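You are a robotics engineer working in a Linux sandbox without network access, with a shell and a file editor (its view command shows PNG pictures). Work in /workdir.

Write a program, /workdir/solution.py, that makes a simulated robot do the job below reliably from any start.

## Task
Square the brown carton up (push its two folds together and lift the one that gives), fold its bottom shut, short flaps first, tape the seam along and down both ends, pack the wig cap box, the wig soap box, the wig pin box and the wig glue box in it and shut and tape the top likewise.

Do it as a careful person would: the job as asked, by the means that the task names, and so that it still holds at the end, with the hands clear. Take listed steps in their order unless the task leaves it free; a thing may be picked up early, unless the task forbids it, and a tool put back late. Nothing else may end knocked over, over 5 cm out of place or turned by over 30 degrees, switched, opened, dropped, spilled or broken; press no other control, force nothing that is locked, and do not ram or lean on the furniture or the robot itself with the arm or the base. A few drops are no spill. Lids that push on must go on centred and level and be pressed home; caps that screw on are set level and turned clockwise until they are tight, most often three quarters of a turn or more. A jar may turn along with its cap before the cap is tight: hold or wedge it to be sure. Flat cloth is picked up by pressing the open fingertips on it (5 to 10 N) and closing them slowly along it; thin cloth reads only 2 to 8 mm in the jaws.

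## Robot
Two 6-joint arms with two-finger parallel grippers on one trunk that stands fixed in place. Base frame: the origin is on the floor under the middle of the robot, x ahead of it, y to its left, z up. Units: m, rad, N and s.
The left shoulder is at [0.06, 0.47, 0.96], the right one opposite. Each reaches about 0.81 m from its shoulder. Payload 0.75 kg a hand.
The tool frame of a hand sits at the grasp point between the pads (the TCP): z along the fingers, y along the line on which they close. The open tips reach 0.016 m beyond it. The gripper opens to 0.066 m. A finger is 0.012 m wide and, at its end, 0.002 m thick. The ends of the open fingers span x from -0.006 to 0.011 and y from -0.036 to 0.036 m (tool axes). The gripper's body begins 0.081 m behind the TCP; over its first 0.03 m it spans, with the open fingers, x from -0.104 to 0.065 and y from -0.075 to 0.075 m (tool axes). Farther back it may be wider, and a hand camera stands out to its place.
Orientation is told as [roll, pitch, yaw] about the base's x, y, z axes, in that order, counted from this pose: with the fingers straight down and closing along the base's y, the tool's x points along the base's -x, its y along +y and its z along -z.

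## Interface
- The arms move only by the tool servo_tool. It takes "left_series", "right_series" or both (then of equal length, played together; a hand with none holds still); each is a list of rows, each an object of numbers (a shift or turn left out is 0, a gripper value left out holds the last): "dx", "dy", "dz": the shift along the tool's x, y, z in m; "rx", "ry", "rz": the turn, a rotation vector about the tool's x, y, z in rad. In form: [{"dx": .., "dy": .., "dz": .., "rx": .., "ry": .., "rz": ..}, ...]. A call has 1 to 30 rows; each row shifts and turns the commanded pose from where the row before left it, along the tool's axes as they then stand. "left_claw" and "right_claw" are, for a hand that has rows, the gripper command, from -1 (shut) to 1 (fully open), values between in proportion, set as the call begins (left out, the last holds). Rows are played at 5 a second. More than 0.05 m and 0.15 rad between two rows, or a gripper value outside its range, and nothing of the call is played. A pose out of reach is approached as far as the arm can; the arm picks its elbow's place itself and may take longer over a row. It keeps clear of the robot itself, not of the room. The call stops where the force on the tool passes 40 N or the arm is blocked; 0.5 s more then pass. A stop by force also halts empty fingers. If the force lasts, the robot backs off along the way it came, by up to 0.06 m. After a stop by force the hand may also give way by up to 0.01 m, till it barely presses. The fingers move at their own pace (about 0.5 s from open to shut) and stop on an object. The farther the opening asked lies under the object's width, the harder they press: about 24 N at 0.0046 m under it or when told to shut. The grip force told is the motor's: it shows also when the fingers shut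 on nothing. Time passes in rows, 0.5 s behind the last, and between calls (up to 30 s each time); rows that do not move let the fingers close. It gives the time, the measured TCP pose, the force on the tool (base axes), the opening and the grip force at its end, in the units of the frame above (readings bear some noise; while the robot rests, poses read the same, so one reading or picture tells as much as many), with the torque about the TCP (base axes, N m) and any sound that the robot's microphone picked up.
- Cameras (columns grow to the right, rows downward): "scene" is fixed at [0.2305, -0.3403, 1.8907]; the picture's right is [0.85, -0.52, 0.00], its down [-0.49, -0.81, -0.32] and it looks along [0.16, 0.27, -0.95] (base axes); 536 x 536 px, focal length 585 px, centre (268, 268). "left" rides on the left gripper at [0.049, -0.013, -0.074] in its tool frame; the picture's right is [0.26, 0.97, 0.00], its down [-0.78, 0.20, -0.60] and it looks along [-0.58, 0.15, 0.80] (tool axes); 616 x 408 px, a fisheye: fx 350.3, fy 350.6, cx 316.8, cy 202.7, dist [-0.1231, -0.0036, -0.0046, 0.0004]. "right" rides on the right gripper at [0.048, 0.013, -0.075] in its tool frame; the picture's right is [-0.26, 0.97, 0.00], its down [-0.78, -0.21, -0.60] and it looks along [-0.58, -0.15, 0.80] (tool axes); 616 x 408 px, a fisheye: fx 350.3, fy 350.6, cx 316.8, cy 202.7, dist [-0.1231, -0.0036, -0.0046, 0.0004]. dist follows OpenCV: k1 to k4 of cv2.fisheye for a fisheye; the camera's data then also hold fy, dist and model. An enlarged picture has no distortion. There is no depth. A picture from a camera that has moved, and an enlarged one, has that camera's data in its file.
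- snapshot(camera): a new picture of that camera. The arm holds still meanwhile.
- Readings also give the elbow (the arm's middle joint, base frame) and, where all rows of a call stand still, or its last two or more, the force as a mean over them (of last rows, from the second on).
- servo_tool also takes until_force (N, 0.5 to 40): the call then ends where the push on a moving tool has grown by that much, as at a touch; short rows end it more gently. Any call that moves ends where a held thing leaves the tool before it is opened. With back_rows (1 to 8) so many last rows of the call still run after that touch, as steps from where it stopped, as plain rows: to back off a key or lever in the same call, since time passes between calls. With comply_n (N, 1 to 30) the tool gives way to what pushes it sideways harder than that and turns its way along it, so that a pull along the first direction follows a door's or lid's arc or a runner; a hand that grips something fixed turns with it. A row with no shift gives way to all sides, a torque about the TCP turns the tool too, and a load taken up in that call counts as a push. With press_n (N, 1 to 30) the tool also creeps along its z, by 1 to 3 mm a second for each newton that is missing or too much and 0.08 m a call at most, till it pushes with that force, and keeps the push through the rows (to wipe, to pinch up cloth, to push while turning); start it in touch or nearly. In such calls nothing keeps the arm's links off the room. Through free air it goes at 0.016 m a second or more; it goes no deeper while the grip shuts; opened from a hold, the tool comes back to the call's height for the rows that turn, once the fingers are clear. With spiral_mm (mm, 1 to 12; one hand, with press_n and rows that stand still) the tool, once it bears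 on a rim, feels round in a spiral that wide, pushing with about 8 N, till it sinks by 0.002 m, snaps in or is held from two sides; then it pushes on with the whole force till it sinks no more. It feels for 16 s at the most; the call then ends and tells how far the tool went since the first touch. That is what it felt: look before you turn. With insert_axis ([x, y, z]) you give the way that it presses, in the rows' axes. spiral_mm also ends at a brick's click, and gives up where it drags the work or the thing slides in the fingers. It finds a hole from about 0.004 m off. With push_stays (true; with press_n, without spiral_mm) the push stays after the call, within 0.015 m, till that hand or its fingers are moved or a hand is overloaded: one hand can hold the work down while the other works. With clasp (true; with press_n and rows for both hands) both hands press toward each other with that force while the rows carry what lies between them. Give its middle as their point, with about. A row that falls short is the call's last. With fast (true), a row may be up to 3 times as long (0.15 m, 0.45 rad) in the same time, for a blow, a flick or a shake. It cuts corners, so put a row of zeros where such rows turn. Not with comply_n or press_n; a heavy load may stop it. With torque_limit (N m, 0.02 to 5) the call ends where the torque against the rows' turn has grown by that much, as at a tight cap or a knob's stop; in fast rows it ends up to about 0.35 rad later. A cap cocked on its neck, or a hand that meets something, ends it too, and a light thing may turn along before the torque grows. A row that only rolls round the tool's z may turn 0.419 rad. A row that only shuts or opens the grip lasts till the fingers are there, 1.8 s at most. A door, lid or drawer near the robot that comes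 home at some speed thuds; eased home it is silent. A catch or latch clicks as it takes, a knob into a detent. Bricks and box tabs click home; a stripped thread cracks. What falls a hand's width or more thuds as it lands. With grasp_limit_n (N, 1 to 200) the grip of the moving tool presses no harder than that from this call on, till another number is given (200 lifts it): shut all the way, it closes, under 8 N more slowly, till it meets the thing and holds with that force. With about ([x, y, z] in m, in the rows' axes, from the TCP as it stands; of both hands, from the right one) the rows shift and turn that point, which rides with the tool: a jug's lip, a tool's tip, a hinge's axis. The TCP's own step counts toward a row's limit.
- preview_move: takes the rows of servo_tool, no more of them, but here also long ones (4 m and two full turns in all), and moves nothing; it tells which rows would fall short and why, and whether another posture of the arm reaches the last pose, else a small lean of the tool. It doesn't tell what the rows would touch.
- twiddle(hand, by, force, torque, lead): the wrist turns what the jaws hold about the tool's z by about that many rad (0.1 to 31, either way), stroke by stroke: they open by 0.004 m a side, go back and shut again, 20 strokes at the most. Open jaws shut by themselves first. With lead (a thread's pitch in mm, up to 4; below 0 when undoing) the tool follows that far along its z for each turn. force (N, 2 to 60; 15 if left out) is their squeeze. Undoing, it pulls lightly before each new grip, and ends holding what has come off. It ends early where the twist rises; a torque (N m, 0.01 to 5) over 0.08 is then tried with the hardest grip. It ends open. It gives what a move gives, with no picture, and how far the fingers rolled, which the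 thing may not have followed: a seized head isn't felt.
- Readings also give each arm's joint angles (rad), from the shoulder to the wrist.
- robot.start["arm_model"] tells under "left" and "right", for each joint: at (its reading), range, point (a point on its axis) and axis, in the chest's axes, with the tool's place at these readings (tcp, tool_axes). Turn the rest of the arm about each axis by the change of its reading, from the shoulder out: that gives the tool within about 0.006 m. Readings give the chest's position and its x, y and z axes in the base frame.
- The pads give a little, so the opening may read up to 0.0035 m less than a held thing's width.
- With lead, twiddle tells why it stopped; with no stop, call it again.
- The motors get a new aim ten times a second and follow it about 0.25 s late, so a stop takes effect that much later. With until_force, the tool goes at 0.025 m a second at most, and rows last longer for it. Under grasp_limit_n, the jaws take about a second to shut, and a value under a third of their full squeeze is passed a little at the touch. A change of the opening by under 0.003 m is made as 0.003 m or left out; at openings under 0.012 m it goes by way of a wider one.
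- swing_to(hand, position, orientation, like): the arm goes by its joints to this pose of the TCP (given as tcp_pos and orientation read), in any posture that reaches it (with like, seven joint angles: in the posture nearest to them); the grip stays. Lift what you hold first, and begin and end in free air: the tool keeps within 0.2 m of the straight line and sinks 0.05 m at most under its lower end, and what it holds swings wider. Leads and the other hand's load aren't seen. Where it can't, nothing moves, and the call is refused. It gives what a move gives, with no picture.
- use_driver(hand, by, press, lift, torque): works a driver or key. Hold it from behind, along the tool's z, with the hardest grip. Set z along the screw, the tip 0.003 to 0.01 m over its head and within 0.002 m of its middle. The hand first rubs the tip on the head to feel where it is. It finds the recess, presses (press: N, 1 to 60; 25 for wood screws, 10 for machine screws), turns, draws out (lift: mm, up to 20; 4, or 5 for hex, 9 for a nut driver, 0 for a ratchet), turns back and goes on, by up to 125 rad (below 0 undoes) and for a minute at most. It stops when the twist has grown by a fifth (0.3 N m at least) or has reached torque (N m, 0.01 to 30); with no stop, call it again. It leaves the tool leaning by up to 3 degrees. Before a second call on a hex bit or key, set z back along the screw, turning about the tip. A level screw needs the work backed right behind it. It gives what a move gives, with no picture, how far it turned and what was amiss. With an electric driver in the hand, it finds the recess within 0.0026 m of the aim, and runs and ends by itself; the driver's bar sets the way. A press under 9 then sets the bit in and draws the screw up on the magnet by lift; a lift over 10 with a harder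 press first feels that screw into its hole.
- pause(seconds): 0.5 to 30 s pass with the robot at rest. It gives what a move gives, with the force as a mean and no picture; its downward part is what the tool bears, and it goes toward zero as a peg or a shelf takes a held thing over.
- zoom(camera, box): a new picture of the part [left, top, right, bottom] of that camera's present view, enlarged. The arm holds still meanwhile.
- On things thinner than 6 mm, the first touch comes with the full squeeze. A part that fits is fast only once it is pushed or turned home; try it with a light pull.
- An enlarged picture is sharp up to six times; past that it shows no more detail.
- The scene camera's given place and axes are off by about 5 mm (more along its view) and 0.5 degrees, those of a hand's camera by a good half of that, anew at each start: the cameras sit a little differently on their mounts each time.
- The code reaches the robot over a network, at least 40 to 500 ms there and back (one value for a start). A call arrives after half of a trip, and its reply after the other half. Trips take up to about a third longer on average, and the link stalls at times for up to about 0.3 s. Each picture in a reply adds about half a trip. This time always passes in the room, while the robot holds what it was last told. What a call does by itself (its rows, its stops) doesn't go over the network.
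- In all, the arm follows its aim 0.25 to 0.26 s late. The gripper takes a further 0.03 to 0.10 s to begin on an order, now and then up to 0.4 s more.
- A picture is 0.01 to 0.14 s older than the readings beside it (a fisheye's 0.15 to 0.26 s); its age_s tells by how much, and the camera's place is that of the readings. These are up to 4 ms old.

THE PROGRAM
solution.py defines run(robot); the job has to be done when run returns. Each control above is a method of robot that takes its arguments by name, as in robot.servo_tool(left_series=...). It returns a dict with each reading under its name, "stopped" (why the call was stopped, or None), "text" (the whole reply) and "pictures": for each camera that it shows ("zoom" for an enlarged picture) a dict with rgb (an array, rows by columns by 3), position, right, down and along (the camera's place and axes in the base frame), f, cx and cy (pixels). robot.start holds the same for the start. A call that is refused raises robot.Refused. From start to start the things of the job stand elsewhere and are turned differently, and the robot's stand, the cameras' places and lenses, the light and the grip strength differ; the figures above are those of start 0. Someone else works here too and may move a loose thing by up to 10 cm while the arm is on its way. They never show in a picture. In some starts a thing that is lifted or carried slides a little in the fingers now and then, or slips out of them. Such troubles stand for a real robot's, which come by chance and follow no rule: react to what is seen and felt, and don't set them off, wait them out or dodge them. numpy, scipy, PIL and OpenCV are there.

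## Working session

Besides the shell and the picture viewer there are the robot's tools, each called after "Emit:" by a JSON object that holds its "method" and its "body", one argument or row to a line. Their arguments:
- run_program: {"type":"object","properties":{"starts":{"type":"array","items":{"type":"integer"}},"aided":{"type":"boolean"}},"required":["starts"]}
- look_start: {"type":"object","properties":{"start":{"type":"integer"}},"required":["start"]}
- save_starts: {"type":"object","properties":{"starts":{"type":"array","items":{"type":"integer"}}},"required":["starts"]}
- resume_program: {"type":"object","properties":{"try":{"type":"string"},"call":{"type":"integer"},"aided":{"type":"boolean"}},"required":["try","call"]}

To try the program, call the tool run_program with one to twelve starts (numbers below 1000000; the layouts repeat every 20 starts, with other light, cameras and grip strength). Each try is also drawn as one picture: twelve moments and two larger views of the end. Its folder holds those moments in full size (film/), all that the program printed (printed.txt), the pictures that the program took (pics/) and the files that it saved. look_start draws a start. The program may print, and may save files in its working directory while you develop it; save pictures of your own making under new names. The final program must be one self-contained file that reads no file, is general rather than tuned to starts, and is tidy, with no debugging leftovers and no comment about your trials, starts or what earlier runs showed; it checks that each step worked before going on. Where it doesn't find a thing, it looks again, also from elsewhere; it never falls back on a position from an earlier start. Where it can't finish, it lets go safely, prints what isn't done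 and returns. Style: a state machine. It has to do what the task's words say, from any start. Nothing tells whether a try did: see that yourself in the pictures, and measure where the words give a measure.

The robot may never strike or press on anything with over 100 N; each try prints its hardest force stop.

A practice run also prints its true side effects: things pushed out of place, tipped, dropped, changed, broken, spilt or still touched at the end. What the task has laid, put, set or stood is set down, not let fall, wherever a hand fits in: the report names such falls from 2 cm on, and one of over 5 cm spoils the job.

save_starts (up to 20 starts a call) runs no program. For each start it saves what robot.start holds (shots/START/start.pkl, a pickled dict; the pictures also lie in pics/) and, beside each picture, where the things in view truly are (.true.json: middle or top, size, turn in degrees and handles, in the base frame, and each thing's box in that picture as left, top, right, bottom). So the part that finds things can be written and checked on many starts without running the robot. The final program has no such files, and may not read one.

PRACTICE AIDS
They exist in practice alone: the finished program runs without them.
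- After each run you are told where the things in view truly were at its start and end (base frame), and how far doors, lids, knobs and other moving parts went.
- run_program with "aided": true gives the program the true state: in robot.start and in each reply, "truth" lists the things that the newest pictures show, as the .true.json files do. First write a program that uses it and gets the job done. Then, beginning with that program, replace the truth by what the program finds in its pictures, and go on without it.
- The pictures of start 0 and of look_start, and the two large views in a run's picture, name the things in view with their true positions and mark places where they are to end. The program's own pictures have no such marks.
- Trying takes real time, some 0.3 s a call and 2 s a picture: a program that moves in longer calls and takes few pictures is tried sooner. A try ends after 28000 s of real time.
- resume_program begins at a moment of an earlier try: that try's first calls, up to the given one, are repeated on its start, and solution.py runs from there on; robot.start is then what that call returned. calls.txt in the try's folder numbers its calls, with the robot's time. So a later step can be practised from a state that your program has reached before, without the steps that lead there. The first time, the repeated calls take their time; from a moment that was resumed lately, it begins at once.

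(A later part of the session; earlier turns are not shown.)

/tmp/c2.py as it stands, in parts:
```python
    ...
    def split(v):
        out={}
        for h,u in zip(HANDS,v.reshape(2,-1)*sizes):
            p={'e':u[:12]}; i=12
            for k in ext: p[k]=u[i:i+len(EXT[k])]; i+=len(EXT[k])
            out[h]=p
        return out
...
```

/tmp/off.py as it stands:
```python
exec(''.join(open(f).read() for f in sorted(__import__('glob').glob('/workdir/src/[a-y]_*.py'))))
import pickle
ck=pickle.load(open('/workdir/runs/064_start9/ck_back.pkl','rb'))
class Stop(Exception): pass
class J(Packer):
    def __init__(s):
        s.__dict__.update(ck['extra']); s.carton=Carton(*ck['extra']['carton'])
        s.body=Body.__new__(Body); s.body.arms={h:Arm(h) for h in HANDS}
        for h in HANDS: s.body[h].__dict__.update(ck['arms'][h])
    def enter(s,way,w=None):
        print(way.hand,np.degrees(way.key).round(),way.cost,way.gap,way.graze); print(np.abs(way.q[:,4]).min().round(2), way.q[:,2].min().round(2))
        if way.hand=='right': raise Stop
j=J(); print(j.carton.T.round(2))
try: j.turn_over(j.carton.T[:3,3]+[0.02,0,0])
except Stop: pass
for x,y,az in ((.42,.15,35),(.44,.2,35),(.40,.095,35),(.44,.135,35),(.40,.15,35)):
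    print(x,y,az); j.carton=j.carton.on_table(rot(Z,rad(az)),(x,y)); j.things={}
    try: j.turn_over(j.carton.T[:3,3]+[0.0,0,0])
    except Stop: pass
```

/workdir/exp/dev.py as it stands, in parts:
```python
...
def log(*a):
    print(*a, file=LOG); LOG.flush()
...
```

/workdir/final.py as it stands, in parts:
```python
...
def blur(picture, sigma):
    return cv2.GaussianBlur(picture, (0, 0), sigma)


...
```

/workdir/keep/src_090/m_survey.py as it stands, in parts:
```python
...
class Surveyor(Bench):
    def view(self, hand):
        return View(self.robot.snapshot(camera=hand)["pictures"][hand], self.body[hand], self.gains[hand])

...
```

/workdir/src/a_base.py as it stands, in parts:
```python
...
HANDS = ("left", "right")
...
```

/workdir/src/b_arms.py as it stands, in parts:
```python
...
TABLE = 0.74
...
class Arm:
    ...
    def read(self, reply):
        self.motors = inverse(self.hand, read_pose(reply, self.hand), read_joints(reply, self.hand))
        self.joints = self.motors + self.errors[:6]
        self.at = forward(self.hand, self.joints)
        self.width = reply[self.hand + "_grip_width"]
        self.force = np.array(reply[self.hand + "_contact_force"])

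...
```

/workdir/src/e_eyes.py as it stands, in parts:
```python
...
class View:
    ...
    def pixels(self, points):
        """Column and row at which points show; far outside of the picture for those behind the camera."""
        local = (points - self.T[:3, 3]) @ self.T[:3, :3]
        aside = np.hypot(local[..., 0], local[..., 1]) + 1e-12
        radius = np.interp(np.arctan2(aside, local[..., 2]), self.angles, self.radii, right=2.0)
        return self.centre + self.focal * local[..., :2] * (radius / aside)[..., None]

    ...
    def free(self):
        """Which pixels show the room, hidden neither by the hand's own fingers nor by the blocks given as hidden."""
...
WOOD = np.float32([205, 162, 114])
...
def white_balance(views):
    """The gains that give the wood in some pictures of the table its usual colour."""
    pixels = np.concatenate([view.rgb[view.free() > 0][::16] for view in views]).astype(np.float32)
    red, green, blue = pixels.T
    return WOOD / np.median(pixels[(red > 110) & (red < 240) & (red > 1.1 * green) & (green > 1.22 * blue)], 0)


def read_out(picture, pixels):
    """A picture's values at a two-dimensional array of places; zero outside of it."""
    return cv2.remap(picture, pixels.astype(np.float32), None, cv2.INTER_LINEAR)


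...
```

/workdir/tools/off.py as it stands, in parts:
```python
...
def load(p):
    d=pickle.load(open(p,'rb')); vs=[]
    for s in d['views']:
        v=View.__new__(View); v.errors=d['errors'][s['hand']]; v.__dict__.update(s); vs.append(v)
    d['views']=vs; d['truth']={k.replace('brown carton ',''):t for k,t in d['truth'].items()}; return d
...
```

View /tmp/m.png

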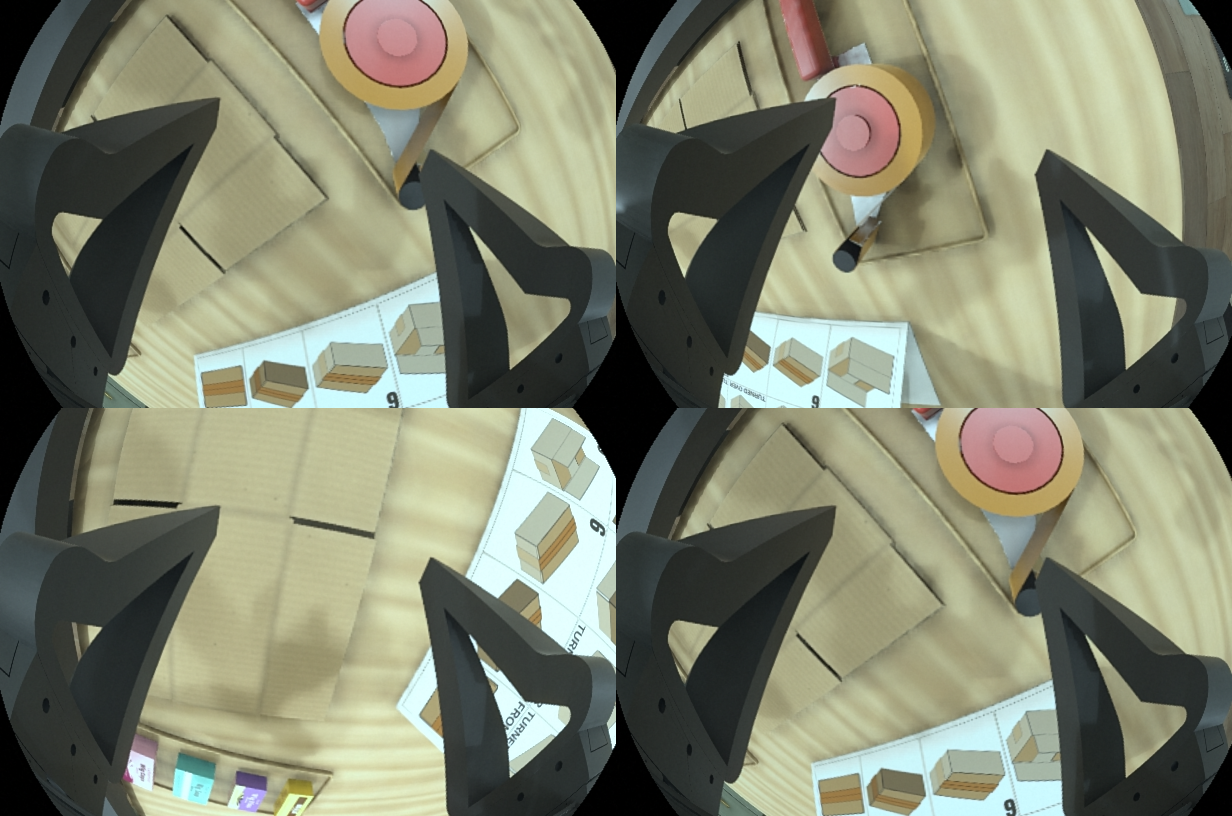

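```bash
cd /workdir && sed -n 1,86p src/e_eyes.py; cat > /tmp/t.py <<'E'
exec(open('/workdir/tools/off.py').read())
fs=sorted(glob.glob('/workdir/runs/*/v_cal.pkl'))
print(len(fs))
seen=set()
for f in fs[::-1]:
    s=f.split('start')[1].split('/')[0]
    if s in seen: continue
    seen.add(s)
    try: d=load(f)
    except Exception as e: print(f,e); continue
    out=[]
    for h in HANDS:
        vs=[v for v in d['views'] if v.hand==h]
        g=white_balance(vs)
        px=[]
        x,y=np.meshgrid(np.arange(0.25,0.6,0.01),np.arange(-0.5,0.6,0.01))
        P=np.stack([x,y,np.full(x.shape,TABLE)],-1)
        for v in vs:
            a=read_out(np.dstack([v.rgb,v.free()]).astype(np.float32),v.pixels(P))
            px.append(a[a[...,3]>0.99][:,:3])
        px=np.concatenate(px); m=np.median(px,0)
        out.append('%s old %s geo %s ratio %s n%d'%(h[0],(WOOD/g).round(),m.round(),(WOOD/g/m).round(2),len(px)))
    print(f.split('/')[3],' | '.join(out))
E
python3 /tmp/t.py
```

```text
# ---------------------------------------------------------------- pictures

FINGER = np.array([(-6, -1, -2), (6, -1, -2), (6, 3, -2), (-6, 3, -2), (-24, 5, 72), (24, 5, 72), (24, 30, 58), (20, 42, 80),
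                   (-30, 9, 100), (-20, 50, 100)]) / 1000


class View:
    """A picture from a hand's camera, whose axes are the picture's right, its down and the line of sight."""

    def __init__(self, picture, arm, gains, hidden):
        self.rgb, self.gains, self.hidden = picture["rgb"], gains, hidden
        self.hand, self.motors, self.width = arm.hand, arm.motors, arm.width
        axes = Rotation.from_matrix(np.column_stack([picture[name] for name in ("right", "down", "along")])).as_matrix()
        self.mount = inv(forward(arm.hand, arm.motors)) @ pose(picture["position"], axes)
        self.focal = np.array([picture["f"], picture.get("fy", picture["f"])])
        self.centre = np.array([picture["cx"], picture["cy"]]) - 0.5
        self.angles = np.linspace(0, 1.25, 500)
        self.radii = self.angles * (1 + sum(k * self.angles ** (2 * i + 2) for i, k in enumerate(picture["dist"])))
        self.errors, self.T = arm.errors, self.placed(arm.errors)

    def placed(self, errors):
        return forward(self.hand, self.motors + errors[:6]) @ pose(errors[6:9], rot(errors[9:])) @ self.mount

    def pixels(self, points):
        """Column and row at which points show; far outside of the picture for those behind the camera."""
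        local = (points - self.T[:3, 3]) @ self.T[:3, :3]
        aside = np.hypot(local[..., 0], local[..., 1]) + 1e-12
        radius = np.interp(np.arctan2(aside, local[..., 2]), self.angles, self.radii, right=2.0)
        return self.centre + self.focal * local[..., :2] * (radius / aside)[..., None]

    def rays(self, pixels):
        """The directions of pixels, in the camera's axes."""
        plane = (pixels - self.centre) / self.focal
        radius = np.linalg.norm(plane, axis=-1, keepdims=True) + 1e-12
        angle = np.interp(radius, self.radii, self.angles)
        return np.concatenate([plane / radius * np.sin(angle), np.cos(angle)], -1)

    def outline(self, points):
        """Pixels all round the outline of a convex solid; none if it reaches too far behind the camera."""
        rays = unit(points - self.T[:3, 3])
        local = rays @ aim(rays.mean(0), self.T[:3, 1])
        if rays.mean(0) @ self.T[:3, 2] < 0.2 or local[:, 2].min() < 0.1:
            return np.zeros((0, 2))
        hull = rays[cv2.convexHull((local[:, :2] / local[:, 2:]).astype(np.float32), returnPoints=False)[:, 0]]
        hull = np.r_[hull, hull[:1]]
        along = np.r_[0, np.cumsum(np.linalg.norm(np.diff(hull, axis=0), axis=1))]
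        steps = np.linspace(0, along[-1], 241)
        return self.pixels(self.T[:3, 3] + np.column_stack([np.interp(steps, along, side) for side in hull.T]))

    def free(self):
        """Which pixels show the room, hidden neither by the hand's own fingers nor by the blocks given as hidden."""
        mask = np.zeros(self.rgb.shape[:2], np.uint8)
        cv2.circle(mask, self.centre.astype(int), int(0.89 * self.focal[0]), 1, -1)
        tool = forward(self.hand, self.motors + self.errors[:6])
        fingers = [apply(tool, (FINGER + self.width / 2 * Y) * [1, side, -1] + TIP * Z) for side in (1, -1)]
        for solid in fingers + [apply(T, SIGNS * half) for T, half in self.hidden]:
            ring = self.outline(solid)
            if len(ring):
                cv2.fillPoly(mask, [ring.astype(np.int32)], 0)
        return cv2.erode(mask, disc(3))


WOOD = np.float32([205, 162, 114])


def blur(picture, sigma):
    return cv2.GaussianBlur(picture, (0, 0), sigma)


def disc(radius):
    return cv2.getStructuringElement(cv2.MORPH_ELLIPSE, (2 * radius + 1,) * 2)


def white_balance(views):
    """The gains that give the wood in some pictures of the table its usual colour."""
    pixels = np.concatenate([view.rgb[view.free() > 0][::16] for view in views]).astype(np.float32)
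    red, green, blue = pixels.T
    return WOOD / np.median(pixels[(red > 110) & (red < 240) & (red > 1.1 * green) & (green > 1.22 * blue)], 0)


def read_out(picture, pixels):
    """A picture's values at a two-dimensional array of places; zero outside of it."""
    return cv2.remap(picture, pixels.astype(np.float32), None, cv2.INTER_LINEAR)

89
105_start97 l old [148. 123.  75.] geo [170. 171. 136.] ratio [0.87 0.72 0.55] n11225 | r old [203. 167. 116.] geo [216. 179. 126.] ratio [0.94 0.93 0.92] n15017
105_start93 l old [189. 157. 117.] geo [194. 160. 120.] ratio [0.98 0.98 0.98] n11291 | r old [198. 165. 123.] geo [205. 171. 128.] ratio [0.97 0.96 0.96] n16811
105_start90 l old [182. 150. 109.] geo [192. 154. 109.] ratio [0.95 0.97 1.  ] n11784 | r old [184. 150. 110.] geo [185. 152. 112.] ratio [1.   0.99 0.98] n14922
105_start86 l old [177. 146. 104.] geo [185. 147. 103.] ratio [0.96 0.99 1.01] n10298 | r old [191. 159. 113.] geo [204. 166. 116.] ratio [0.94 0.96 0.97] n16576
105_start83 l old [205. 164. 114.] geo [237. 185. 127.] ratio [0.87 0.89 0.9 ] n11051 | r old [203. 163. 116.] geo [210. 171. 120.] ratio [0.97 0.96 0.97] n17143
105_start72 l old [151. 119.  85.] geo [155. 119.  82.] ratio [0.97 1.   1.03] n13600 | r old [197. 157. 115.] geo [198. 156. 114.] ratio [1.   1.   1.01] n15307
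105_start71 l old [200. 165. 118.] geo [205. 166. 117.] ratio [0.98 1.   1.01] n11297 | r old [194. 156. 117.] geo [254. 245. 179.] ratio [0.76 0.64 0.65] n14078
105_start65 l old [206. 167. 122.] geo [220. 175. 126.] ratio [0.94 0.95 0.97] n12261 | r old [203. 157. 113.] geo [225. 170. 117.] ratio [0.9  0.93 0.97] n17404
105_start64 l old [198. 158. 114.] geo [202. 160. 114.] ratio [0.98 0.99 1.  ] n12103 | r old [185. 146. 106.] geo [233. 181. 127.] ratio [0.79 0.81 0.83] n15262
105_start60 l old [187. 152. 114.] geo [251. 204. 149.] ratio [0.75 0.75 0.77] n11930 | r old [192. 153. 115.] geo [242. 200. 149.] ratio [0.79 0.76 0.77] n15262
105_start58 l old [192. 158. 116.] geo [195. 158. 116.] ratio [0.98 1.   1.  ] n12459 | r old [192. 154. 113.] geo [198. 158. 115.] ratio [0.97 0.98 0.98] n16719
105_start51 l old [187. 160. 116.] geo [185. 158. 114.] ratio [1.01 1.01 1.02] n12070 | r old [176. 143. 104.] geo [242. 196. 136.] ratio [0.73 0.73 0.76] n13757
104_start77 l old [196. 159. 112.] geo [207. 165. 114.] ratio [0.94 0.97 0.98] n12562 | r old [202. 166. 120.] geo [225. 181. 127.] ratio [0.9  0.92 0.94] n15418
104_start73 l old [192. 155. 107.] geo [206. 160. 107.] ratio [0.93 0.97 1.  ] n12727 | r old [196. 158. 110.] geo [205. 161. 109.] ratio [0.95 0.98 1.01] n17041
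104_start70 l old [184. 150. 112.] geo [192. 156. 115.] ratio [0.96 0.96 0.98] n11440 | r old [178. 141. 103.] geo [182. 145. 104.] ratio [0.98 0.97 0.99] n15199
104_start69 l old [206. 160. 107.] geo [220. 169. 112.] ratio [0.94 0.95 0.95] n11065 | r old [202. 164. 116.] geo [233. 183. 125.] ratio [0.87 0.9  0.93] n17856
104_start68 l old [198. 159. 116.] geo [202. 160. 116.] ratio [0.98 0.99 1.  ] n11997 | r old [187. 153. 112.] geo [186. 150. 107.] ratio [1.   1.02 1.05] n14336
104_start66 l old [189. 149. 106.] geo [196. 150. 103.] ratio [0.96 0.99 1.03] n11025 | r old [201. 160. 113.] geo [223. 175. 123.] ratio [0.9  0.91 0.92] n16192
104_start63 l old [212. 179. 134.] geo [213. 179. 135.] ratio [0.99 1.   0.99] n12293 | r old [181. 144. 110.] geo [240. 200. 150.] ratio [0.75 0.72 0.73] n17980
104_start62 l old [181. 146. 108.] geo [176. 141. 105.] ratio [1.03 1.04 1.03] n12562 | r old [195. 159. 115.] geo [195. 158. 114.] ratio [1.   1.01 1.  ] n16144
104_start61 l old [182. 146. 101.] geo [189. 146.  97.] ratio [0.96 1.   1.04] n11789 | r old [185. 142.  97.] geo [192. 143.  95.] ratio [0.97 0.99 1.02] n15878
104_start59 l old [169. 136.  98.] geo [174. 137.  96.] ratio [0.97 0.99 1.02] n11767 | r old [204. 165. 120.] geo [206. 167. 122.] ratio [0.99 0.99 0.98] n16594
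104_start54 l old [205. 164. 119.] geo [235. 185. 132.] ratio [0.87 0.89 0.9 ] n12591 | r old [198. 161. 117.] geo [206. 165. 121.] ratio [0.96 0.98 0.97] n17070
103_start57 l old [190. 152. 108.] geo [198. 154. 107.] ratio [0.96 0.99 1.  ] n13068 | r old [201. 155. 109.] geo [214. 161. 109.] ratio [0.94 0.96 1.  ] n15423
103_start53 l old [174. 138. 100.] geo [181. 141. 100.] ratio [0.96 0.98 1.  ] n10819 | r old [204. 167. 122.] geo [212. 175. 128.] ratio [0.96 0.96 0.96] n17190
103_start50 l old [191. 150. 108.] geo [204. 157. 112.] ratio [0.94 0.96 0.97] n11524 | r old [172. 139. 101.] geo [177. 142. 101.] ratio [0.97 0.98 1.  ] n15668
103_start49 l old [181. 148. 104.] geo [188. 149. 102.] ratio [0.96 0.99 1.02] n13017 | r old [193. 159. 113.] geo [201. 161. 112.] ratio [0.96 0.99 1.01] n16995
103_start47 l old [190. 153. 111.] geo [236. 181. 127.] ratio [0.8  0.85 0.88] n11657 | r old [198. 163. 116.] geo [220. 179. 127.] ratio [0.9  0.91 0.91] n18163
103_start42 l old [183. 143. 101.] geo [185. 139.  98.] ratio [0.99 1.03 1.03] n13170 | r old [198. 157. 114.] geo [206. 161. 116.] ratio [0.96 0.97 0.98] n16302
103_start40 l old [209. 173. 126.] geo [225. 185. 136.] ratio [0.93 0.93 0.93] n12366 | r old [194. 157. 117.] geo [240. 191. 137.] ratio [0.81 0.82 0.85] n15653
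103_start36 l old [200. 154. 109.] geo [211. 158. 109.] ratio [0.95 0.98 1.  ] n11554 | r old [202. 159. 115.] geo [240. 184. 129.] ratio [0.84 0.86 0.89] n15203
103_start35 l old [207. 169. 126.] geo [235. 192. 141.] ratio [0.88 0.88 0.9 ] n11606 | r old [214. 177. 129.] geo [223. 184. 134.] ratio [0.96 0.96 0.96] n16587
103_start31 l old [201. 159. 107.] geo [206. 160. 105.] ratio [0.98 1.   1.02] n11446 | r old [187. 152. 112.] geo [229. 182. 128.] ratio [0.82 0.84 0.87] n13564
102_start48 l old [195. 155. 114.] geo [201. 157. 114.] ratio [0.97 0.99 1.  ] n11357 | r old [206. 175. 133.] geo [198. 168. 129.] ratio [1.04 1.04 1.03] n14385
102_start46 l old [180. 144. 101.] geo [186. 145. 100.] ratio [0.97 0.99 1.01] n11051 | r old [191. 155. 113.] geo [199. 159. 112.] ratio [0.96 0.98 1.01] n16580
102_start43 l old [197. 156. 109.] geo [197. 151. 104.] ratio [1.   1.03 1.05] n11701 | r old [198. 163. 116.] geo [192. 158. 114.] ratio [1.03 1.03 1.02] n17626
101_start44 l old [214. 171. 120.] geo [234. 188. 133.] ratio [0.92 0.91 0.91] n12698 | r old [195. 157. 117.] geo [253. 212. 155.] ratio [0.77 0.74 0.76] n17351
101_start39 l old [201. 161. 115.] geo [254. 234. 165.] ratio [0.79 0.69 0.7 ] n11960 | r old [206. 168. 121.] geo [251. 205. 145.] ratio [0.82 0.82 0.83] n16854
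101_start38 l old [216. 176. 131.] geo [230. 189. 142.] ratio [0.94 0.93 0.92] n12303 | r old [193. 153. 115.] geo [225. 183. 137.] ratio [0.86 0.84 0.84] n13856
100_start37 l old [196. 154. 106.] geo [210. 161. 108.] ratio [0.93 0.96 0.98] n12843 | r old [193. 160. 113.] geo [194. 159. 112.] ratio [0.99 1.   1.01] n16019
100_start34 l old [204. 164. 114.] geo [221. 172. 118.] ratio [0.93 0.96 0.97] n12120 | r old [195. 163. 118.] geo [218. 177. 125.] ratio [0.89 0.92 0.94] n16683
100_start30 l old [187. 147.  99.] geo [197. 152. 100.] ratio [0.95 0.97 0.99] n11706 | r old [199. 162. 115.] geo [231. 184. 127.] ratio [0.86 0.88 0.91] n16395
100_start28 l old [209. 171. 127.] geo [227. 187. 139.] ratio [0.92 0.91 0.91] n13018 | r old [213. 181. 136.] geo [221. 191. 147.] ratio [0.96 0.95 0.93] n14362
100_start26 l old [204. 159. 115.] geo [219. 171. 124.] ratio [0.93 0.93 0.92] n11011 | r old [201. 166. 121.] geo [242. 197. 143.] ratio [0.83 0.84 0.85] n15846
100_start25 l old [197. 153. 106.] geo [204. 154. 105.] ratio [0.97 0.99 1.01] n11079 | r old [204. 161. 112.] geo [211. 162. 110.] ratio [0.97 0.99 1.02] n18608
100_start23 l old [186. 154. 113.] geo [185. 152. 111.] ratio [1.   1.01 1.02] n11879 | r old [194. 156. 114.] geo [193. 154. 112.] ratio [1.01 1.01 1.02] n17605
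100_start21 l old [195. 163. 115.] geo [208. 170. 118.] ratio [0.94 0.96 0.97] n12278 | r old [200. 161. 112.] geo [220. 172. 117.] ratio [0.91 0.94 0.95] n16033
096_start9 l old [193. 153. 106.] geo [203. 156. 106.] ratio [0.95 0.98 1.  ] n11742 | r old [192. 153. 107.] geo [195. 153. 104.] ratio [0.98 1.   1.03] n16689
096_start6 l old [194. 155. 108.] geo [200. 154. 105.] ratio [0.97 1.   1.03] n10797 | r old [197. 159. 113.] geo [241. 190. 133.] ratio [0.82 0.84 0.85] n15556
096_start5 l old [180. 149. 107.] geo [184. 148. 104.] ratio [0.98 1.01 1.03] n11730 | r old [195. 158. 115.] geo [198. 157. 113.] ratio [0.98 1.01 1.02] n17406
096_start3 l old [205. 168. 120.] geo [221. 176. 123.] ratio [0.93 0.95 0.97] n12016 | r old [184. 148. 111.] geo [237. 203. 152.] ratio [0.77 0.73 0.73] n17682
096_start12 l old [177. 142. 103.] geo [183. 144. 104.] ratio [0.97 0.99 0.99] n13458 | r old [197. 145. 100.] geo [203. 145.  98.] ratio [0.97 1.   1.02] n16100
096_start10 l old [197. 163. 117.] geo [207. 169. 121.] ratio [0.95 0.96 0.97] n11844 | r old [203. 168. 123.] geo [227. 183. 131.] ratio [0.89 0.92 0.94] n15333
096_start1 l old [185. 149. 106.] geo [193. 153. 106.] ratio [0.96 0.98 1.  ] n12583 | r old [200. 154. 114.] geo [200. 154. 115.] ratio [1.   1.   0.99] n15867
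096_start0 l old [201. 167. 120.] geo [204. 167. 120.] ratio [0.98 1.   1.  ] n11724 | r old [182. 151. 113.] geo [222. 181. 130.] ratio [0.82 0.83 0.87] n14542
095_start2 l old [197. 159. 115.] geo [209. 165. 118.] ratio [0.94 0.97 0.97] n12077 | r old [199. 162. 118.] geo [205. 165. 118.] ratio [0.97 0.98 1.  ] n16330
095_start13 l old [196. 161. 117.] geo [210. 172. 124.] ratio [0.93 0.94 0.94] n11589 | r old [205. 170. 125.] geo [243. 200. 144.] ratio [0.84 0.85 0.87] n17490
091_start4 l old [204. 156. 107.] geo [209. 157. 107.] ratio [0.98 0.99 1.  ] n11545 | r old [203. 164. 119.] geo [222. 181. 130.] ratio [0.91 0.9  0.92] n17107
091_start14 l old [199. 161. 118.] geo [244. 197. 139.] ratio [0.82 0.82 0.85] n11663 | r old [199. 156. 114.] geo [247. 194. 138.] ratio [0.8  0.8  0.82] n16985
```

Emit:
{"method": "save_starts", "body": {
  "starts": [5000,5001,5002,5003,5004,5005,5006,5007,5008,5009,5010,5011,5012,5013,5014,5015,5016,5017,5018,5019]
}}

```text
shots/5000: start.pkl, pics/000_scene.true.json, pics/000_right.true.json, pics/000_left.true.json
shots/5001: start.pkl, pics/000_scene.true.json, pics/000_right.true.json, pics/000_left.true.json
shots/5002: start.pkl, pics/000_scene.true.json, pics/000_right.true.json, pics/000_left.true.json
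shots/5003: start.pkl, pics/000_scene.true.json, pics/000_right.true.json, pics/000_left.true.json
shots/5004: start.pkl, pics/000_scene.true.json, pics/000_right.true.json, pics/000_left.true.json
shots/5005: start.pkl, pics/000_scene.true.json, pics/000_right.true.json, pics/000_left.true.json
shots/5006: start.pkl, pics/000_scene.true.json, pics/000_right.true.json, pics/000_left.true.json
shots/5007: start.pkl, pics/000_scene.true.json, pics/000_right.true.json, pics/000_left.true.json
shots/5008: start.pkl, pics/000_scene.true.json, pics/000_right.true.json, pics/000_left.true.json
shots/5009: start.pkl, pics/000_scene.true.json, pics/000_right.true.json, pics/000_left.true.json
shots/5010: start.pkl, pics/000_scene.true.json, pics/000_right.true.json, pics/000_left.true.json
shots/5011: start.pkl, pics/000_scene.true.json, pics/000_right.true.json, pics/000_left.true.json
shots/5012: start.pkl, pics/000_scene.true.json, pics/000_right.true.json, pics/000_left.true.json
shots/5013: start.pkl, pics/000_scene.true.json, pics/000_right.true.json, pics/000_left.true.json
shots/5014: start.pkl, pics/000_scene.true.json, pics/000_right.true.json, pics/000_left.true.json
shots/5015: start.pkl, pics/000_scene.true.json, pics/000_right.true.json, pics/000_left.true.json
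shots/5016: start.pkl, pics/000_scene.true.json, pics/000_right.true.json, pics/000_left.true.json
shots/5017: start.pkl, pics/000_scene.true.json, pics/000_right.true.json, pics/000_left.true.json
shots/5018: start.pkl, pics/000_scene.true.json, pics/000_right.true.json, pics/000_left.true.json
shots/5019: start.pkl, pics/000_scene.true.json, pics/000_right.true.json, pics/000_left.true.json
```

```bash
cd /workdir && cat > /tmp/t.py <<'E'
exec(open('/workdir/tools/off.py').read())
for r in ('105_start97','105_start71','101_start39'):
  d=load('/workdir/runs/%s/v_cal.pkl'%r)
  x,y=np.meshgrid(np.arange(0.25,0.6,0.01),np.arange(-0.5,0.6,0.01))
  P=np.stack([x,y,np.full(x.shape,TABLE)],-1)
  print(r)
  for v in d['views']:
    a=read_out(np.dstack([v.rgb,v.free()]).astype(np.float32),v.pixels(P)); p=a[a[...,3]>0.99][:,:3]
    q=p[p.max(1)<240]
    print(v.hand,len(p),len(q),np.median(p,0).round(),np.median(np.log((q+6)/(q[:,1:2]+6)),0).round(2))
E
python3 /tmp/t.py; ls shots | wc -l
```

```text
105_start97
left 1948 1928 [164. 165. 131.] [-0.    0.   -0.22]
right 1023 672 [229. 187. 130.] [ 0.2   0.   -0.37]
left 756 756 [163. 164. 129.] [-0.    0.   -0.23]
left 1505 1504 [186. 185. 147.] [-0.01  0.   -0.22]
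left 654 646 [196. 199. 164.] [-0.02  0.   -0.2 ]
left 1249 1249 [163. 163. 129.] [-0.    0.   -0.22]
left 1221 1019 [219. 225. 184.] [-0.02  0.   -0.2 ]
left 1373 1348 [191. 192. 153.] [-0.01  0.   -0.22]
left 1603 1599 [170. 171. 135.] [-0.    0.   -0.23]
left 916 916 [148. 149. 117.] [-0.    0.   -0.23]
right 1142 727 [233. 193. 134.] [ 0.19  0.   -0.35]
right 2417 1878 [215. 179. 125.] [ 0.19  0.   -0.35]
right 1692 1666 [196. 158. 112.] [ 0.19  0.   -0.34]
right 1424 733 [235. 201. 142.] [ 0.19  0.   -0.35]
right 1889 1888 [197. 155. 107.] [ 0.2   0.   -0.35]
right 2323 1820 [227. 182. 127.] [ 0.2   0.   -0.36]
right 2073 1344 [232. 191. 132.] [ 0.2   0.   -0.36]
right 1034 669 [229. 189. 131.] [ 0.19  0.   -0.36]
105_start71
left 1440 1414 [206. 166. 119.] [ 0.2   0.   -0.33]
right 341 78 [255. 255. 210.] [ 0.25  0.   -0.4 ]
left 898 850 [218. 176. 125.] [ 0.2   0.   -0.33]
left 1544 1542 [204. 165. 116.] [ 0.2   0.   -0.33]
left 914 910 [190. 149. 106.] [ 0.2   0.   -0.33]
left 1225 1064 [217. 175. 124.] [ 0.2   0.   -0.33]
left 1196 1192 [202. 167. 120.] [ 0.18  0.   -0.33]
left 1337 1276 [209. 172. 121.] [ 0.2   0.   -0.34]
left 1716 1716 [199. 161. 112.] [ 0.21  0.   -0.34]
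left 1027 1027 [202. 159. 112.] [ 0.2   0.   -0.33]
right 1147 213 [254. 252. 182.] [ 0.2   0.   -0.22]
right 2306 770 [254. 236. 171.] [ 0.21  0.   -0.3 ]
right 1587 585 [254. 227. 162.] [ 0.25  0.   -0.31]
right 1379 474 [254. 238. 175.] [ 0.23  0.   -0.28]
right 1852 492 [254. 231. 169.] [ 0.24  0.   -0.33]
right 2331 394 [255. 254. 202.] [ 0.23  0.   -0.35]
right 2054 434 [255. 254. 185.] [ 0.25  0.   -0.34]
right 1081 115 [255. 254. 195.] [ 0.2   0.   -0.27]
101_start39
left 2361 425 [254. 217. 153.] [ 0.24  0.   -0.36]
right 2053 362 [254. 217. 152.] [ 0.25  0.   -0.36]
left 912 46 [254. 232. 162.] [ 0.22  0.   -0.36]
left 1494 207 [254. 251. 177.] [ 0.27  0.   -0.39]
left 713 140 [254. 241. 170.] [ 0.24  0.   -0.38]
left 1264 234 [254. 216. 152.] [ 0.23  0.   -0.38]
left 1137 99 [254. 246. 174.] [ 0.23  0.   -0.35]
left 1317 90 [254. 239. 166.] [ 0.25  0.   -0.46]
left 1773 255 [254. 236. 167.] [ 0.23  0.   -0.36]
left 989 75 [254. 242. 169.] [ 0.22  0.   -0.37]
right 1370 210 [253. 209. 149.] [ 0.25  0.   -0.36]
right 2592 990 [247. 200. 146.] [ 0.23  0.   -0.34]
right 2088 1035 [240. 195. 143.] [ 0.24  0.   -0.33]
right 1286 290 [253. 221. 159.] [ 0.25  0.   -0.35]
right 1952 785 [251. 199. 140.] [ 0.26  0.   -0.36]
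right 2309 789 [252. 205. 143.] [ 0.42  0.   -0.39]
right 2127 704 [250. 201. 141.] [ 0.24  0.   -0.36]
right 1077 398 [248. 199. 142.] [ 0.23  0.   -0.35]
40
```

Emit:
{"method": "save_starts", "body": {
  "starts": [5020,5021,5022,5023,5024,5025,5026,5027,5028,5029,5030,5031,5032,5033,5034,5035,5036,5037,5038,5039]
}}

```text
shots/5020: start.pkl, pics/000_scene.true.json, pics/000_right.true.json, pics/000_left.true.json
shots/5021: start.pkl, pics/000_scene.true.json, pics/000_right.true.json, pics/000_left.true.json
shots/5022: start.pkl, pics/000_scene.true.json, pics/000_right.true.json, pics/000_left.true.json
shots/5023: start.pkl, pics/000_scene.true.json, pics/000_right.true.json, pics/000_left.true.json
shots/5024: start.pkl, pics/000_scene.true.json, pics/000_right.true.json, pics/000_left.true.json
shots/5025: start.pkl, pics/000_scene.true.json, pics/000_right.true.json, pics/000_left.true.json
shots/5026: start.pkl, pics/000_scene.true.json, pics/000_right.true.json, pics/000_left.true.json
shots/5027: start.pkl, pics/000_scene.true.json, pics/000_right.true.json, pics/000_left.true.json
shots/5028: start.pkl, pics/000_scene.true.json, pics/000_right.true.json, pics/000_left.true.json
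shots/5029: start.pkl, pics/000_scene.true.json, pics/000_right.true.json, pics/000_left.true.json
shots/5030: start.pkl, pics/000_scene.true.json, pics/000_right.true.json, pics/000_left.true.json
shots/5031: start.pkl, pics/000_scene.true.json, pics/000_right.true.json, pics/000_left.true.json
shots/5032: start.pkl, pics/000_scene.true.json, pics/000_right.true.json, pics/000_left.true.json
shots/5033: start.pkl, pics/000_scene.true.json, pics/000_right.true.json, pics/000_left.true.json
shots/5034: start.pkl, pics/000_scene.true.json, pics/000_right.true.json, pics/000_left.true.json
shots/5035: start.pkl, pics/000_scene.true.json, pics/000_right.true.json, pics/000_left.true.json
shots/5036: start.pkl, pics/000_scene.true.json, pics/000_right.true.json, pics/000_left.true.json
shots/5037: start.pkl, pics/000_scene.true.json, pics/000_right.true.json, pics/000_left.true.json
shots/5038: start.pkl, pics/000_scene.true.json, pics/000_right.true.json, pics/000_left.true.json
shots/5039: start.pkl, pics/000_scene.true.json, pics/000_right.true.json, pics/000_left.true.json
```

Emit:
{"method": "save_starts", "body": {
  "starts": [5040,5041,5042,5043,5044,5045,5046,5047,5048,5049,5050,5051,5052,5053,5054,5055,5056,5057,5058,5059]
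}}

```text
shots/5040: start.pkl, pics/000_scene.true.json, pics/000_right.true.json, pics/000_left.true.json
shots/5041: start.pkl, pics/000_scene.true.json, pics/000_right.true.json, pics/000_left.true.json
shots/5042: start.pkl, pics/000_scene.true.json, pics/000_right.true.json, pics/000_left.true.json
shots/5043: start.pkl, pics/000_scene.true.json, pics/000_right.true.json, pics/000_left.true.json
shots/5044: start.pkl, pics/000_scene.true.json, pics/000_right.true.json, pics/000_left.true.json
shots/5045: start.pkl, pics/000_scene.true.json, pics/000_right.true.json, pics/000_left.true.json
shots/5046: start.pkl, pics/000_scene.true.json, pics/000_right.true.json, pics/000_left.true.json
shots/5047: start.pkl, pics/000_scene.true.json, pics/000_right.true.json, pics/000_left.true.json
shots/5048: start.pkl, pics/000_scene.true.json, pics/000_right.true.json, pics/000_left.true.json
shots/5049: start.pkl, pics/000_scene.true.json, pics/000_right.true.json, pics/000_left.true.json
shots/5050: start.pkl, pics/000_scene.true.json, pics/000_right.true.json, pics/000_left.true.json
shots/5051: start.pkl, pics/000_scene.true.json, pics/000_right.true.json, pics/000_left.true.json
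shots/5052: start.pkl, pics/000_scene.true.json, pics/000_right.true.json, pics/000_left.true.json
shots/5053: start.pkl, pics/000_scene.true.json, pics/000_right.true.json, pics/000_left.true.json
shots/5054: start.pkl, pics/000_scene.true.json, pics/000_right.true.json, pics/000_left.true.json
shots/5055: start.pkl, pics/000_scene.true.json, pics/000_right.true.json, pics/000_left.true.json
shots/5056: start.pkl, pics/000_scene.true.json, pics/000_right.true.json, pics/000_left.true.json
shots/5057: start.pkl, pics/000_scene.true.json, pics/000_right.true.json, pics/000_left.true.json
shots/5058: start.pkl, pics/000_scene.true.json, pics/000_right.true.json, pics/000_left.true.json
shots/5059: start.pkl, pics/000_scene.true.json, pics/000_right.true.json, pics/000_left.true.json
```

Emit:
{"method": "save_starts", "body": {
  "starts": [5060,5061,5062,5063,5064,5065,5066,5067,5068,5069,5070,5071,5072,5073,5074,5075,5076,5077,5078,5079]
}}

```text
shots/5060: start.pkl, pics/000_scene.true.json, pics/000_right.true.json, pics/000_left.true.json
shots/5061: start.pkl, pics/000_scene.true.json, pics/000_right.true.json, pics/000_left.true.json
shots/5062: start.pkl, pics/000_scene.true.json, pics/000_right.true.json, pics/000_left.true.json
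shots/5063: start.pkl, pics/000_scene.true.json, pics/000_right.true.json, pics/000_left.true.json
shots/5064: start.pkl, pics/000_scene.true.json, pics/000_right.true.json, pics/000_left.true.json
shots/5065: start.pkl, pics/000_scene.true.json, pics/000_right.true.json, pics/000_left.true.json
shots/5066: start.pkl, pics/000_scene.true.json, pics/000_right.true.json, pics/000_left.true.json
shots/5067: start.pkl, pics/000_scene.true.json, pics/000_right.true.json, pics/000_left.true.json
shots/5068: start.pkl, pics/000_scene.true.json, pics/000_right.true.json, pics/000_left.true.json
shots/5069: start.pkl, pics/000_scene.true.json, pics/000_right.true.json, pics/000_left.true.json
shots/5070: start.pkl, pics/000_scene.true.json, pics/000_right.true.json, pics/000_left.true.json
shots/5071: start.pkl, pics/000_scene.true.json, pics/000_right.true.json, pics/000_left.true.json
shots/5072: start.pkl, pics/000_scene.true.json, pics/000_right.true.json, pics/000_left.true.json
shots/5073: start.pkl, pics/000_scene.true.json, pics/000_right.true.json, pics/000_left.true.json
shots/5074: start.pkl, pics/000_scene.true.json, pics/000_right.true.json, pics/000_left.true.json
shots/5075: start.pkl, pics/000_scene.true.json, pics/000_right.true.json, pics/000_left.true.json
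shots/5076: start.pkl, pics/000_scene.true.json, pics/000_right.true.json, pics/000_left.true.json
shots/5077: start.pkl, pics/000_scene.true.json, pics/000_right.true.json, pics/000_left.true.json
shots/5078: start.pkl, pics/000_scene.true.json, pics/000_right.true.json, pics/000_left.true.json
shots/5079: start.pkl, pics/000_scene.true.json, pics/000_right.true.json, pics/000_left.true.json
```

Emit:
{"method": "save_starts", "body": {
  "starts": [5080,5081,5082,5083,5084,5085,5086,5087,5088,5089,5090,5091,5092,5093,5094,5095,5096,5097,5098,5099]
}}

```text
shots/5080: start.pkl, pics/000_scene.true.json, pics/000_right.true.json, pics/000_left.true.json
shots/5081: start.pkl, pics/000_scene.true.json, pics/000_right.true.json, pics/000_left.true.json
shots/5082: start.pkl, pics/000_scene.true.json, pics/000_right.true.json, pics/000_left.true.json
shots/5083: start.pkl, pics/000_scene.true.json, pics/000_right.true.json, pics/000_left.true.json
shots/5084: start.pkl, pics/000_scene.true.json, pics/000_right.true.json, pics/000_left.true.json
shots/5085: start.pkl, pics/000_scene.true.json, pics/000_right.true.json, pics/000_left.true.json
shots/5086: start.pkl, pics/000_scene.true.json, pics/000_right.true.json, pics/000_left.true.json
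shots/5087: start.pkl, pics/000_scene.true.json, pics/000_right.true.json, pics/000_left.true.json
shots/5088: start.pkl, pics/000_scene.true.json, pics/000_right.true.json, pics/000_left.true.json
shots/5089: start.pkl, pics/000_scene.true.json, pics/000_right.true.json, pics/000_left.true.json
shots/5090: start.pkl, pics/000_scene.true.json, pics/000_right.true.json, pics/000_left.true.json
shots/5091: start.pkl, pics/000_scene.true.json, pics/000_right.true.json, pics/000_left.true.json
shots/5092: start.pkl, pics/000_scene.true.json, pics/000_right.true.json, pics/000_left.true.json
shots/5093: start.pkl, pics/000_scene.true.json, pics/000_right.true.json, pics/000_left.true.json
shots/5094: start.pkl, pics/000_scene.true.json, pics/000_right.true.json, pics/000_left.true.json
shots/5095: start.pkl, pics/000_scene.true.json, pics/000_right.true.json, pics/000_left.true.json
shots/5096: start.pkl, pics/000_scene.true.json, pics/000_right.true.json, pics/000_left.true.json
shots/5097: start.pkl, pics/000_scene.true.json, pics/000_right.true.json, pics/000_left.true.json
shots/5098: start.pkl, pics/000_scene.true.json, pics/000_right.true.json, pics/000_left.true.json
shots/5099: start.pkl, pics/000_scene.true.json, pics/000_right.true.json, pics/000_left.true.json
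```

```bash
cd /workdir && cat > /tmp/t.py <<'E'
import pickle,glob,numpy as np,cv2
rows=[]
for s in range(5000,5100):
    d=pickle.load(open('/workdir/shots/%d/start.pkl'%s,'rb'))
    for h in ('left','right'):
        im=d['pictures'][h]['rgb']; p=im[20:400,100:520].reshape(-1,3).astype(float)
        p=p[(p.max(1)>90)&(p[:,0]>1.1*p[:,2])]
        q=p[p.max(1)<245]
        if len(q)<100: q=p
        c=np.median(np.log((q+6)/(q[:,1:2]+6)),0)
        g=cv2.cvtColor(im,cv2.COLOR_RGB2GRAY).astype(np.float32)
        noise=np.median(np.abs(g-cv2.medianBlur(g,3))[20:400,100:520][g[20:400,100:520]>80]) 
        noise=np.mean(np.abs(g-cv2.blur(g,(3,3)))[20:400,100:520][g[20:400,100:520]>80])
        rows.append((s,h,c[0],c[2],np.median(p[:,1]),1-len(q)/len(p),noise,im))
A=np.array([r[2:7] for r in rows])
for i,n in enumerate(['r','b','green','sat','noise']):
    o=np.argsort(A[:,i]); print(n,np.percentile(A[:,i],(0,2,10,50,90,98,100)).round(2),[rows[k][:2] for k in o[:2]],[rows[k][:2] for k in o[-2:]])
pick=[]
for i in (0,1,2,4):
    o=np.argsort(A[:,i]); pick+=[o[0],o[1],o[-2],o[-1]]
ims=[cv2.putText(cv2.resize(rows[k][7],None,fx=.5,fy=.5,interpolation=cv2.INTER_AREA),'%d%s'%(rows[k][0],rows[k][1][0]),(5,20),0,.6,(255,0,0),2) for k in pick]
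cv2.imwrite('/tmp/m.png',np.vstack([np.hstack(ims[i:i+4]) for i in range(0,16,4)])[...,::-1])
E
python3 /tmp/t.py
```

```text
r [0.11 0.16 0.18 0.22 0.26 0.29 0.3 ] [(5083, 'right'), (5095, 'left')] [(5067, 'right'), (5059, 'left')]
b [-0.42 -0.4  -0.37 -0.33 -0.28 -0.23 -0.18] [(5049, 'right'), (5056, 'left')] [(5054, 'right'), (5055, 'right')]
green [100.   115.98 143.   165.   190.   206.02 237.  ] [(5063, 'right'), (5064, 'right')] [(5018, 'left'), (5035, 'right')]
sat [0.   0.   0.   0.09 0.41 0.57 0.67] [(5000, 'right'), (5002, 'right')] [(5013, 'left'), (5035, 'right')]
noise [0.86 1.13 1.39 1.87 2.46 2.82 3.15] [(5020, 'right'), (5062, 'left')] [(5052, 'right'), (5006, 'left')]
```

View /tmp/m.png

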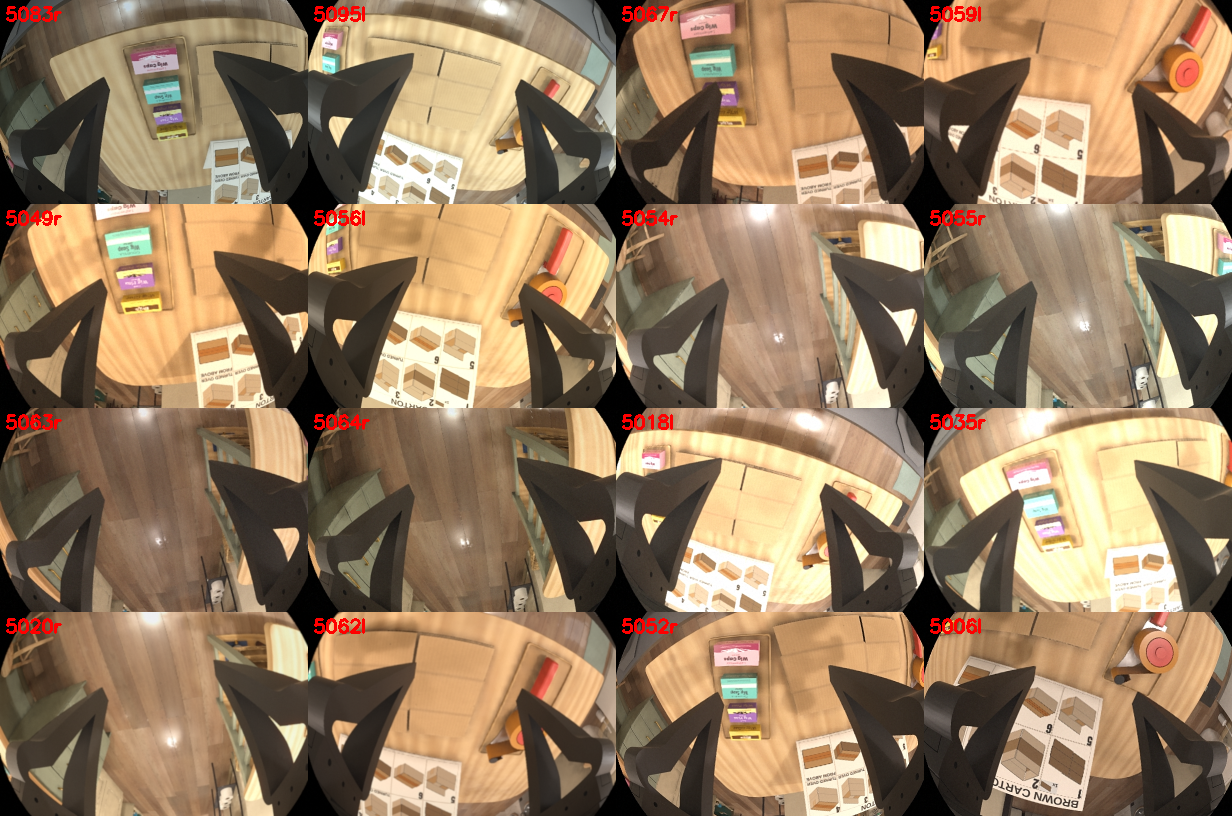

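```bash
cd /workdir && cat > /tmp/t.py <<'E'
exec(open('/workdir/tools/off.py').read())
def wb1(views):
    top = np.dstack(np.meshgrid(np.arange(0.25, 0.6, 0.005), np.arange(-0.5, 0.6, 0.005), TABLE))
    pixels = np.concatenate([read_out(view.rgb * view.free()[..., None], view.pixels(top)) for view in views]).reshape(-1, 3)
    return WOOD / np.median(pixels[(pixels.max(1) > 110) & (pixels.max(1) < 240)], 0)
def wb2(views):
    rough=wb1(views)
    pixels = np.concatenate([view.rgb[view.free() > 0][::16] for view in views]).astype(np.float32)
    red, green, blue = (pixels*rough).T
    return WOOD / np.median(pixels[(pixels.max(1) > 110) & (pixels.max(1) < 240) & (red > 1.1 * green) & (green > 1.22 * blue)], 0)
fs=sorted(glob.glob('/workdir/runs/*/v_cal.pkl'))
seen=set(); R=[]
for f in fs[::-1]:
    s=f.split('start')[1].split('/')[0]
    if s in seen: continue
    seen.add(s); d=load(f)
    for h in HANDS:
        vs=[v for v in d['views'] if v.hand==h]
        g=white_balance(vs); row=[]
        for w in (wb1,wb2):
            l=np.log(w(vs)/g); row+=[l[0]-l[1],l[2]-l[1],l[1]]
        R.append(row)
        if np.abs(row[:2]).max()>0.05 or np.abs(row[3:]).max()>0.02: print(s,h,np.round(row,2))
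print(np.percentile(R,(1,10,50,90,99),axis=0))
E
python3 /tmp/t.py
```

```text
97 left [ 0.19 -0.27 -0.34  0.2  -0.28 -0.31]
97 right [-0.    0.   -0.02  0.02 -0.03  0.02]
93 left [-0.01 -0.01 -0.02  0.03 -0.04 -0.01]
93 right [ 0.   -0.   -0.01  0.03 -0.04  0.01]
90 right [ 0.01 -0.01 -0.02  0.03 -0.03  0.01]
72 right [-0.01  0.    0.01  0.02 -0.02  0.01]
71 right [-0.06  0.01  0.03 -0.01 -0.    0.01]
60 left [-0.04 -0.01 -0.03  0.   -0.02 -0.02]
58 right [-0.01  0.01 -0.02  0.02 -0.02  0.  ]
51 right [-0.06  0.01 -0.03 -0.02  0.    0.07]
70 left [-0.    0.01 -0.05  0.04 -0.01 -0.03]
70 right [ 0.01  0.01 -0.04  0.03 -0.01 -0.01]
63 right [-0.02 -0.01 -0.05  0.01 -0.02 -0.03]
62 left [-0.   -0.    0.01  0.03 -0.02  0.01]
62 right [-0.01  0.    0.01  0.02 -0.03  0.02]
59 right [ 0.   -0.01  0.01  0.02 -0.03  0.01]
53 right [ 0.   -0.   -0.01  0.03 -0.02  0.  ]
47 left [-0.07  0.02 -0.02 -0.02 -0.    0.01]
40 right [-0.06  0.02  0.06 -0.    0.    0.03]
35 right [ 0.   -0.   -0.01  0.03 -0.03  0.02]
48 right [-0.   -0.01  0.03  0.02 -0.04  0.02]
43 right [ 0.   -0.01  0.02  0.02 -0.02  0.01]
44 right [-0.09  0.04  0.06 -0.04  0.03  0.08]
39 left [-0.01  0.05 -0.02 -0.02  0.01  0.03]
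38 left [ 0.01  0.01 -0.03  0.03 -0.02 -0.01]
37 right [-0.01  0.    0.01  0.01 -0.02  0.01]
28 right [-0.   -0.01  0.02  0.04 -0.05  0.01]
26 left [ 0.    0.   -0.04  0.03 -0.02 -0.03]
23 left [-0.01  0.01 -0.    0.02 -0.   -0.01]
6 right [-0.05  0.03  0.02 -0.01  0.    0.01]
3 right [-0.   -0.02 -0.07  0.04 -0.03 -0.09]
1 right [ 0.   -0.01 -0.    0.02 -0.03  0.02]
0 right [-0.03  0.02 -0.08  0.02 -0.02 -0.03]
14 right [-0.07  0.03  0.07 -0.04  0.03  0.07]
[[-0.07  -0.02  -0.08  -0.034 -0.046 -0.081]
 [-0.044 -0.005 -0.035 -0.007 -0.025 -0.012]
 [-0.021  0.014 -0.012  0.005 -0.004  0.   ]
 [ 0.     0.032  0.02   0.026  0.009  0.015]
 [ 0.009  0.046  0.061  0.042  0.024  0.066]]
```

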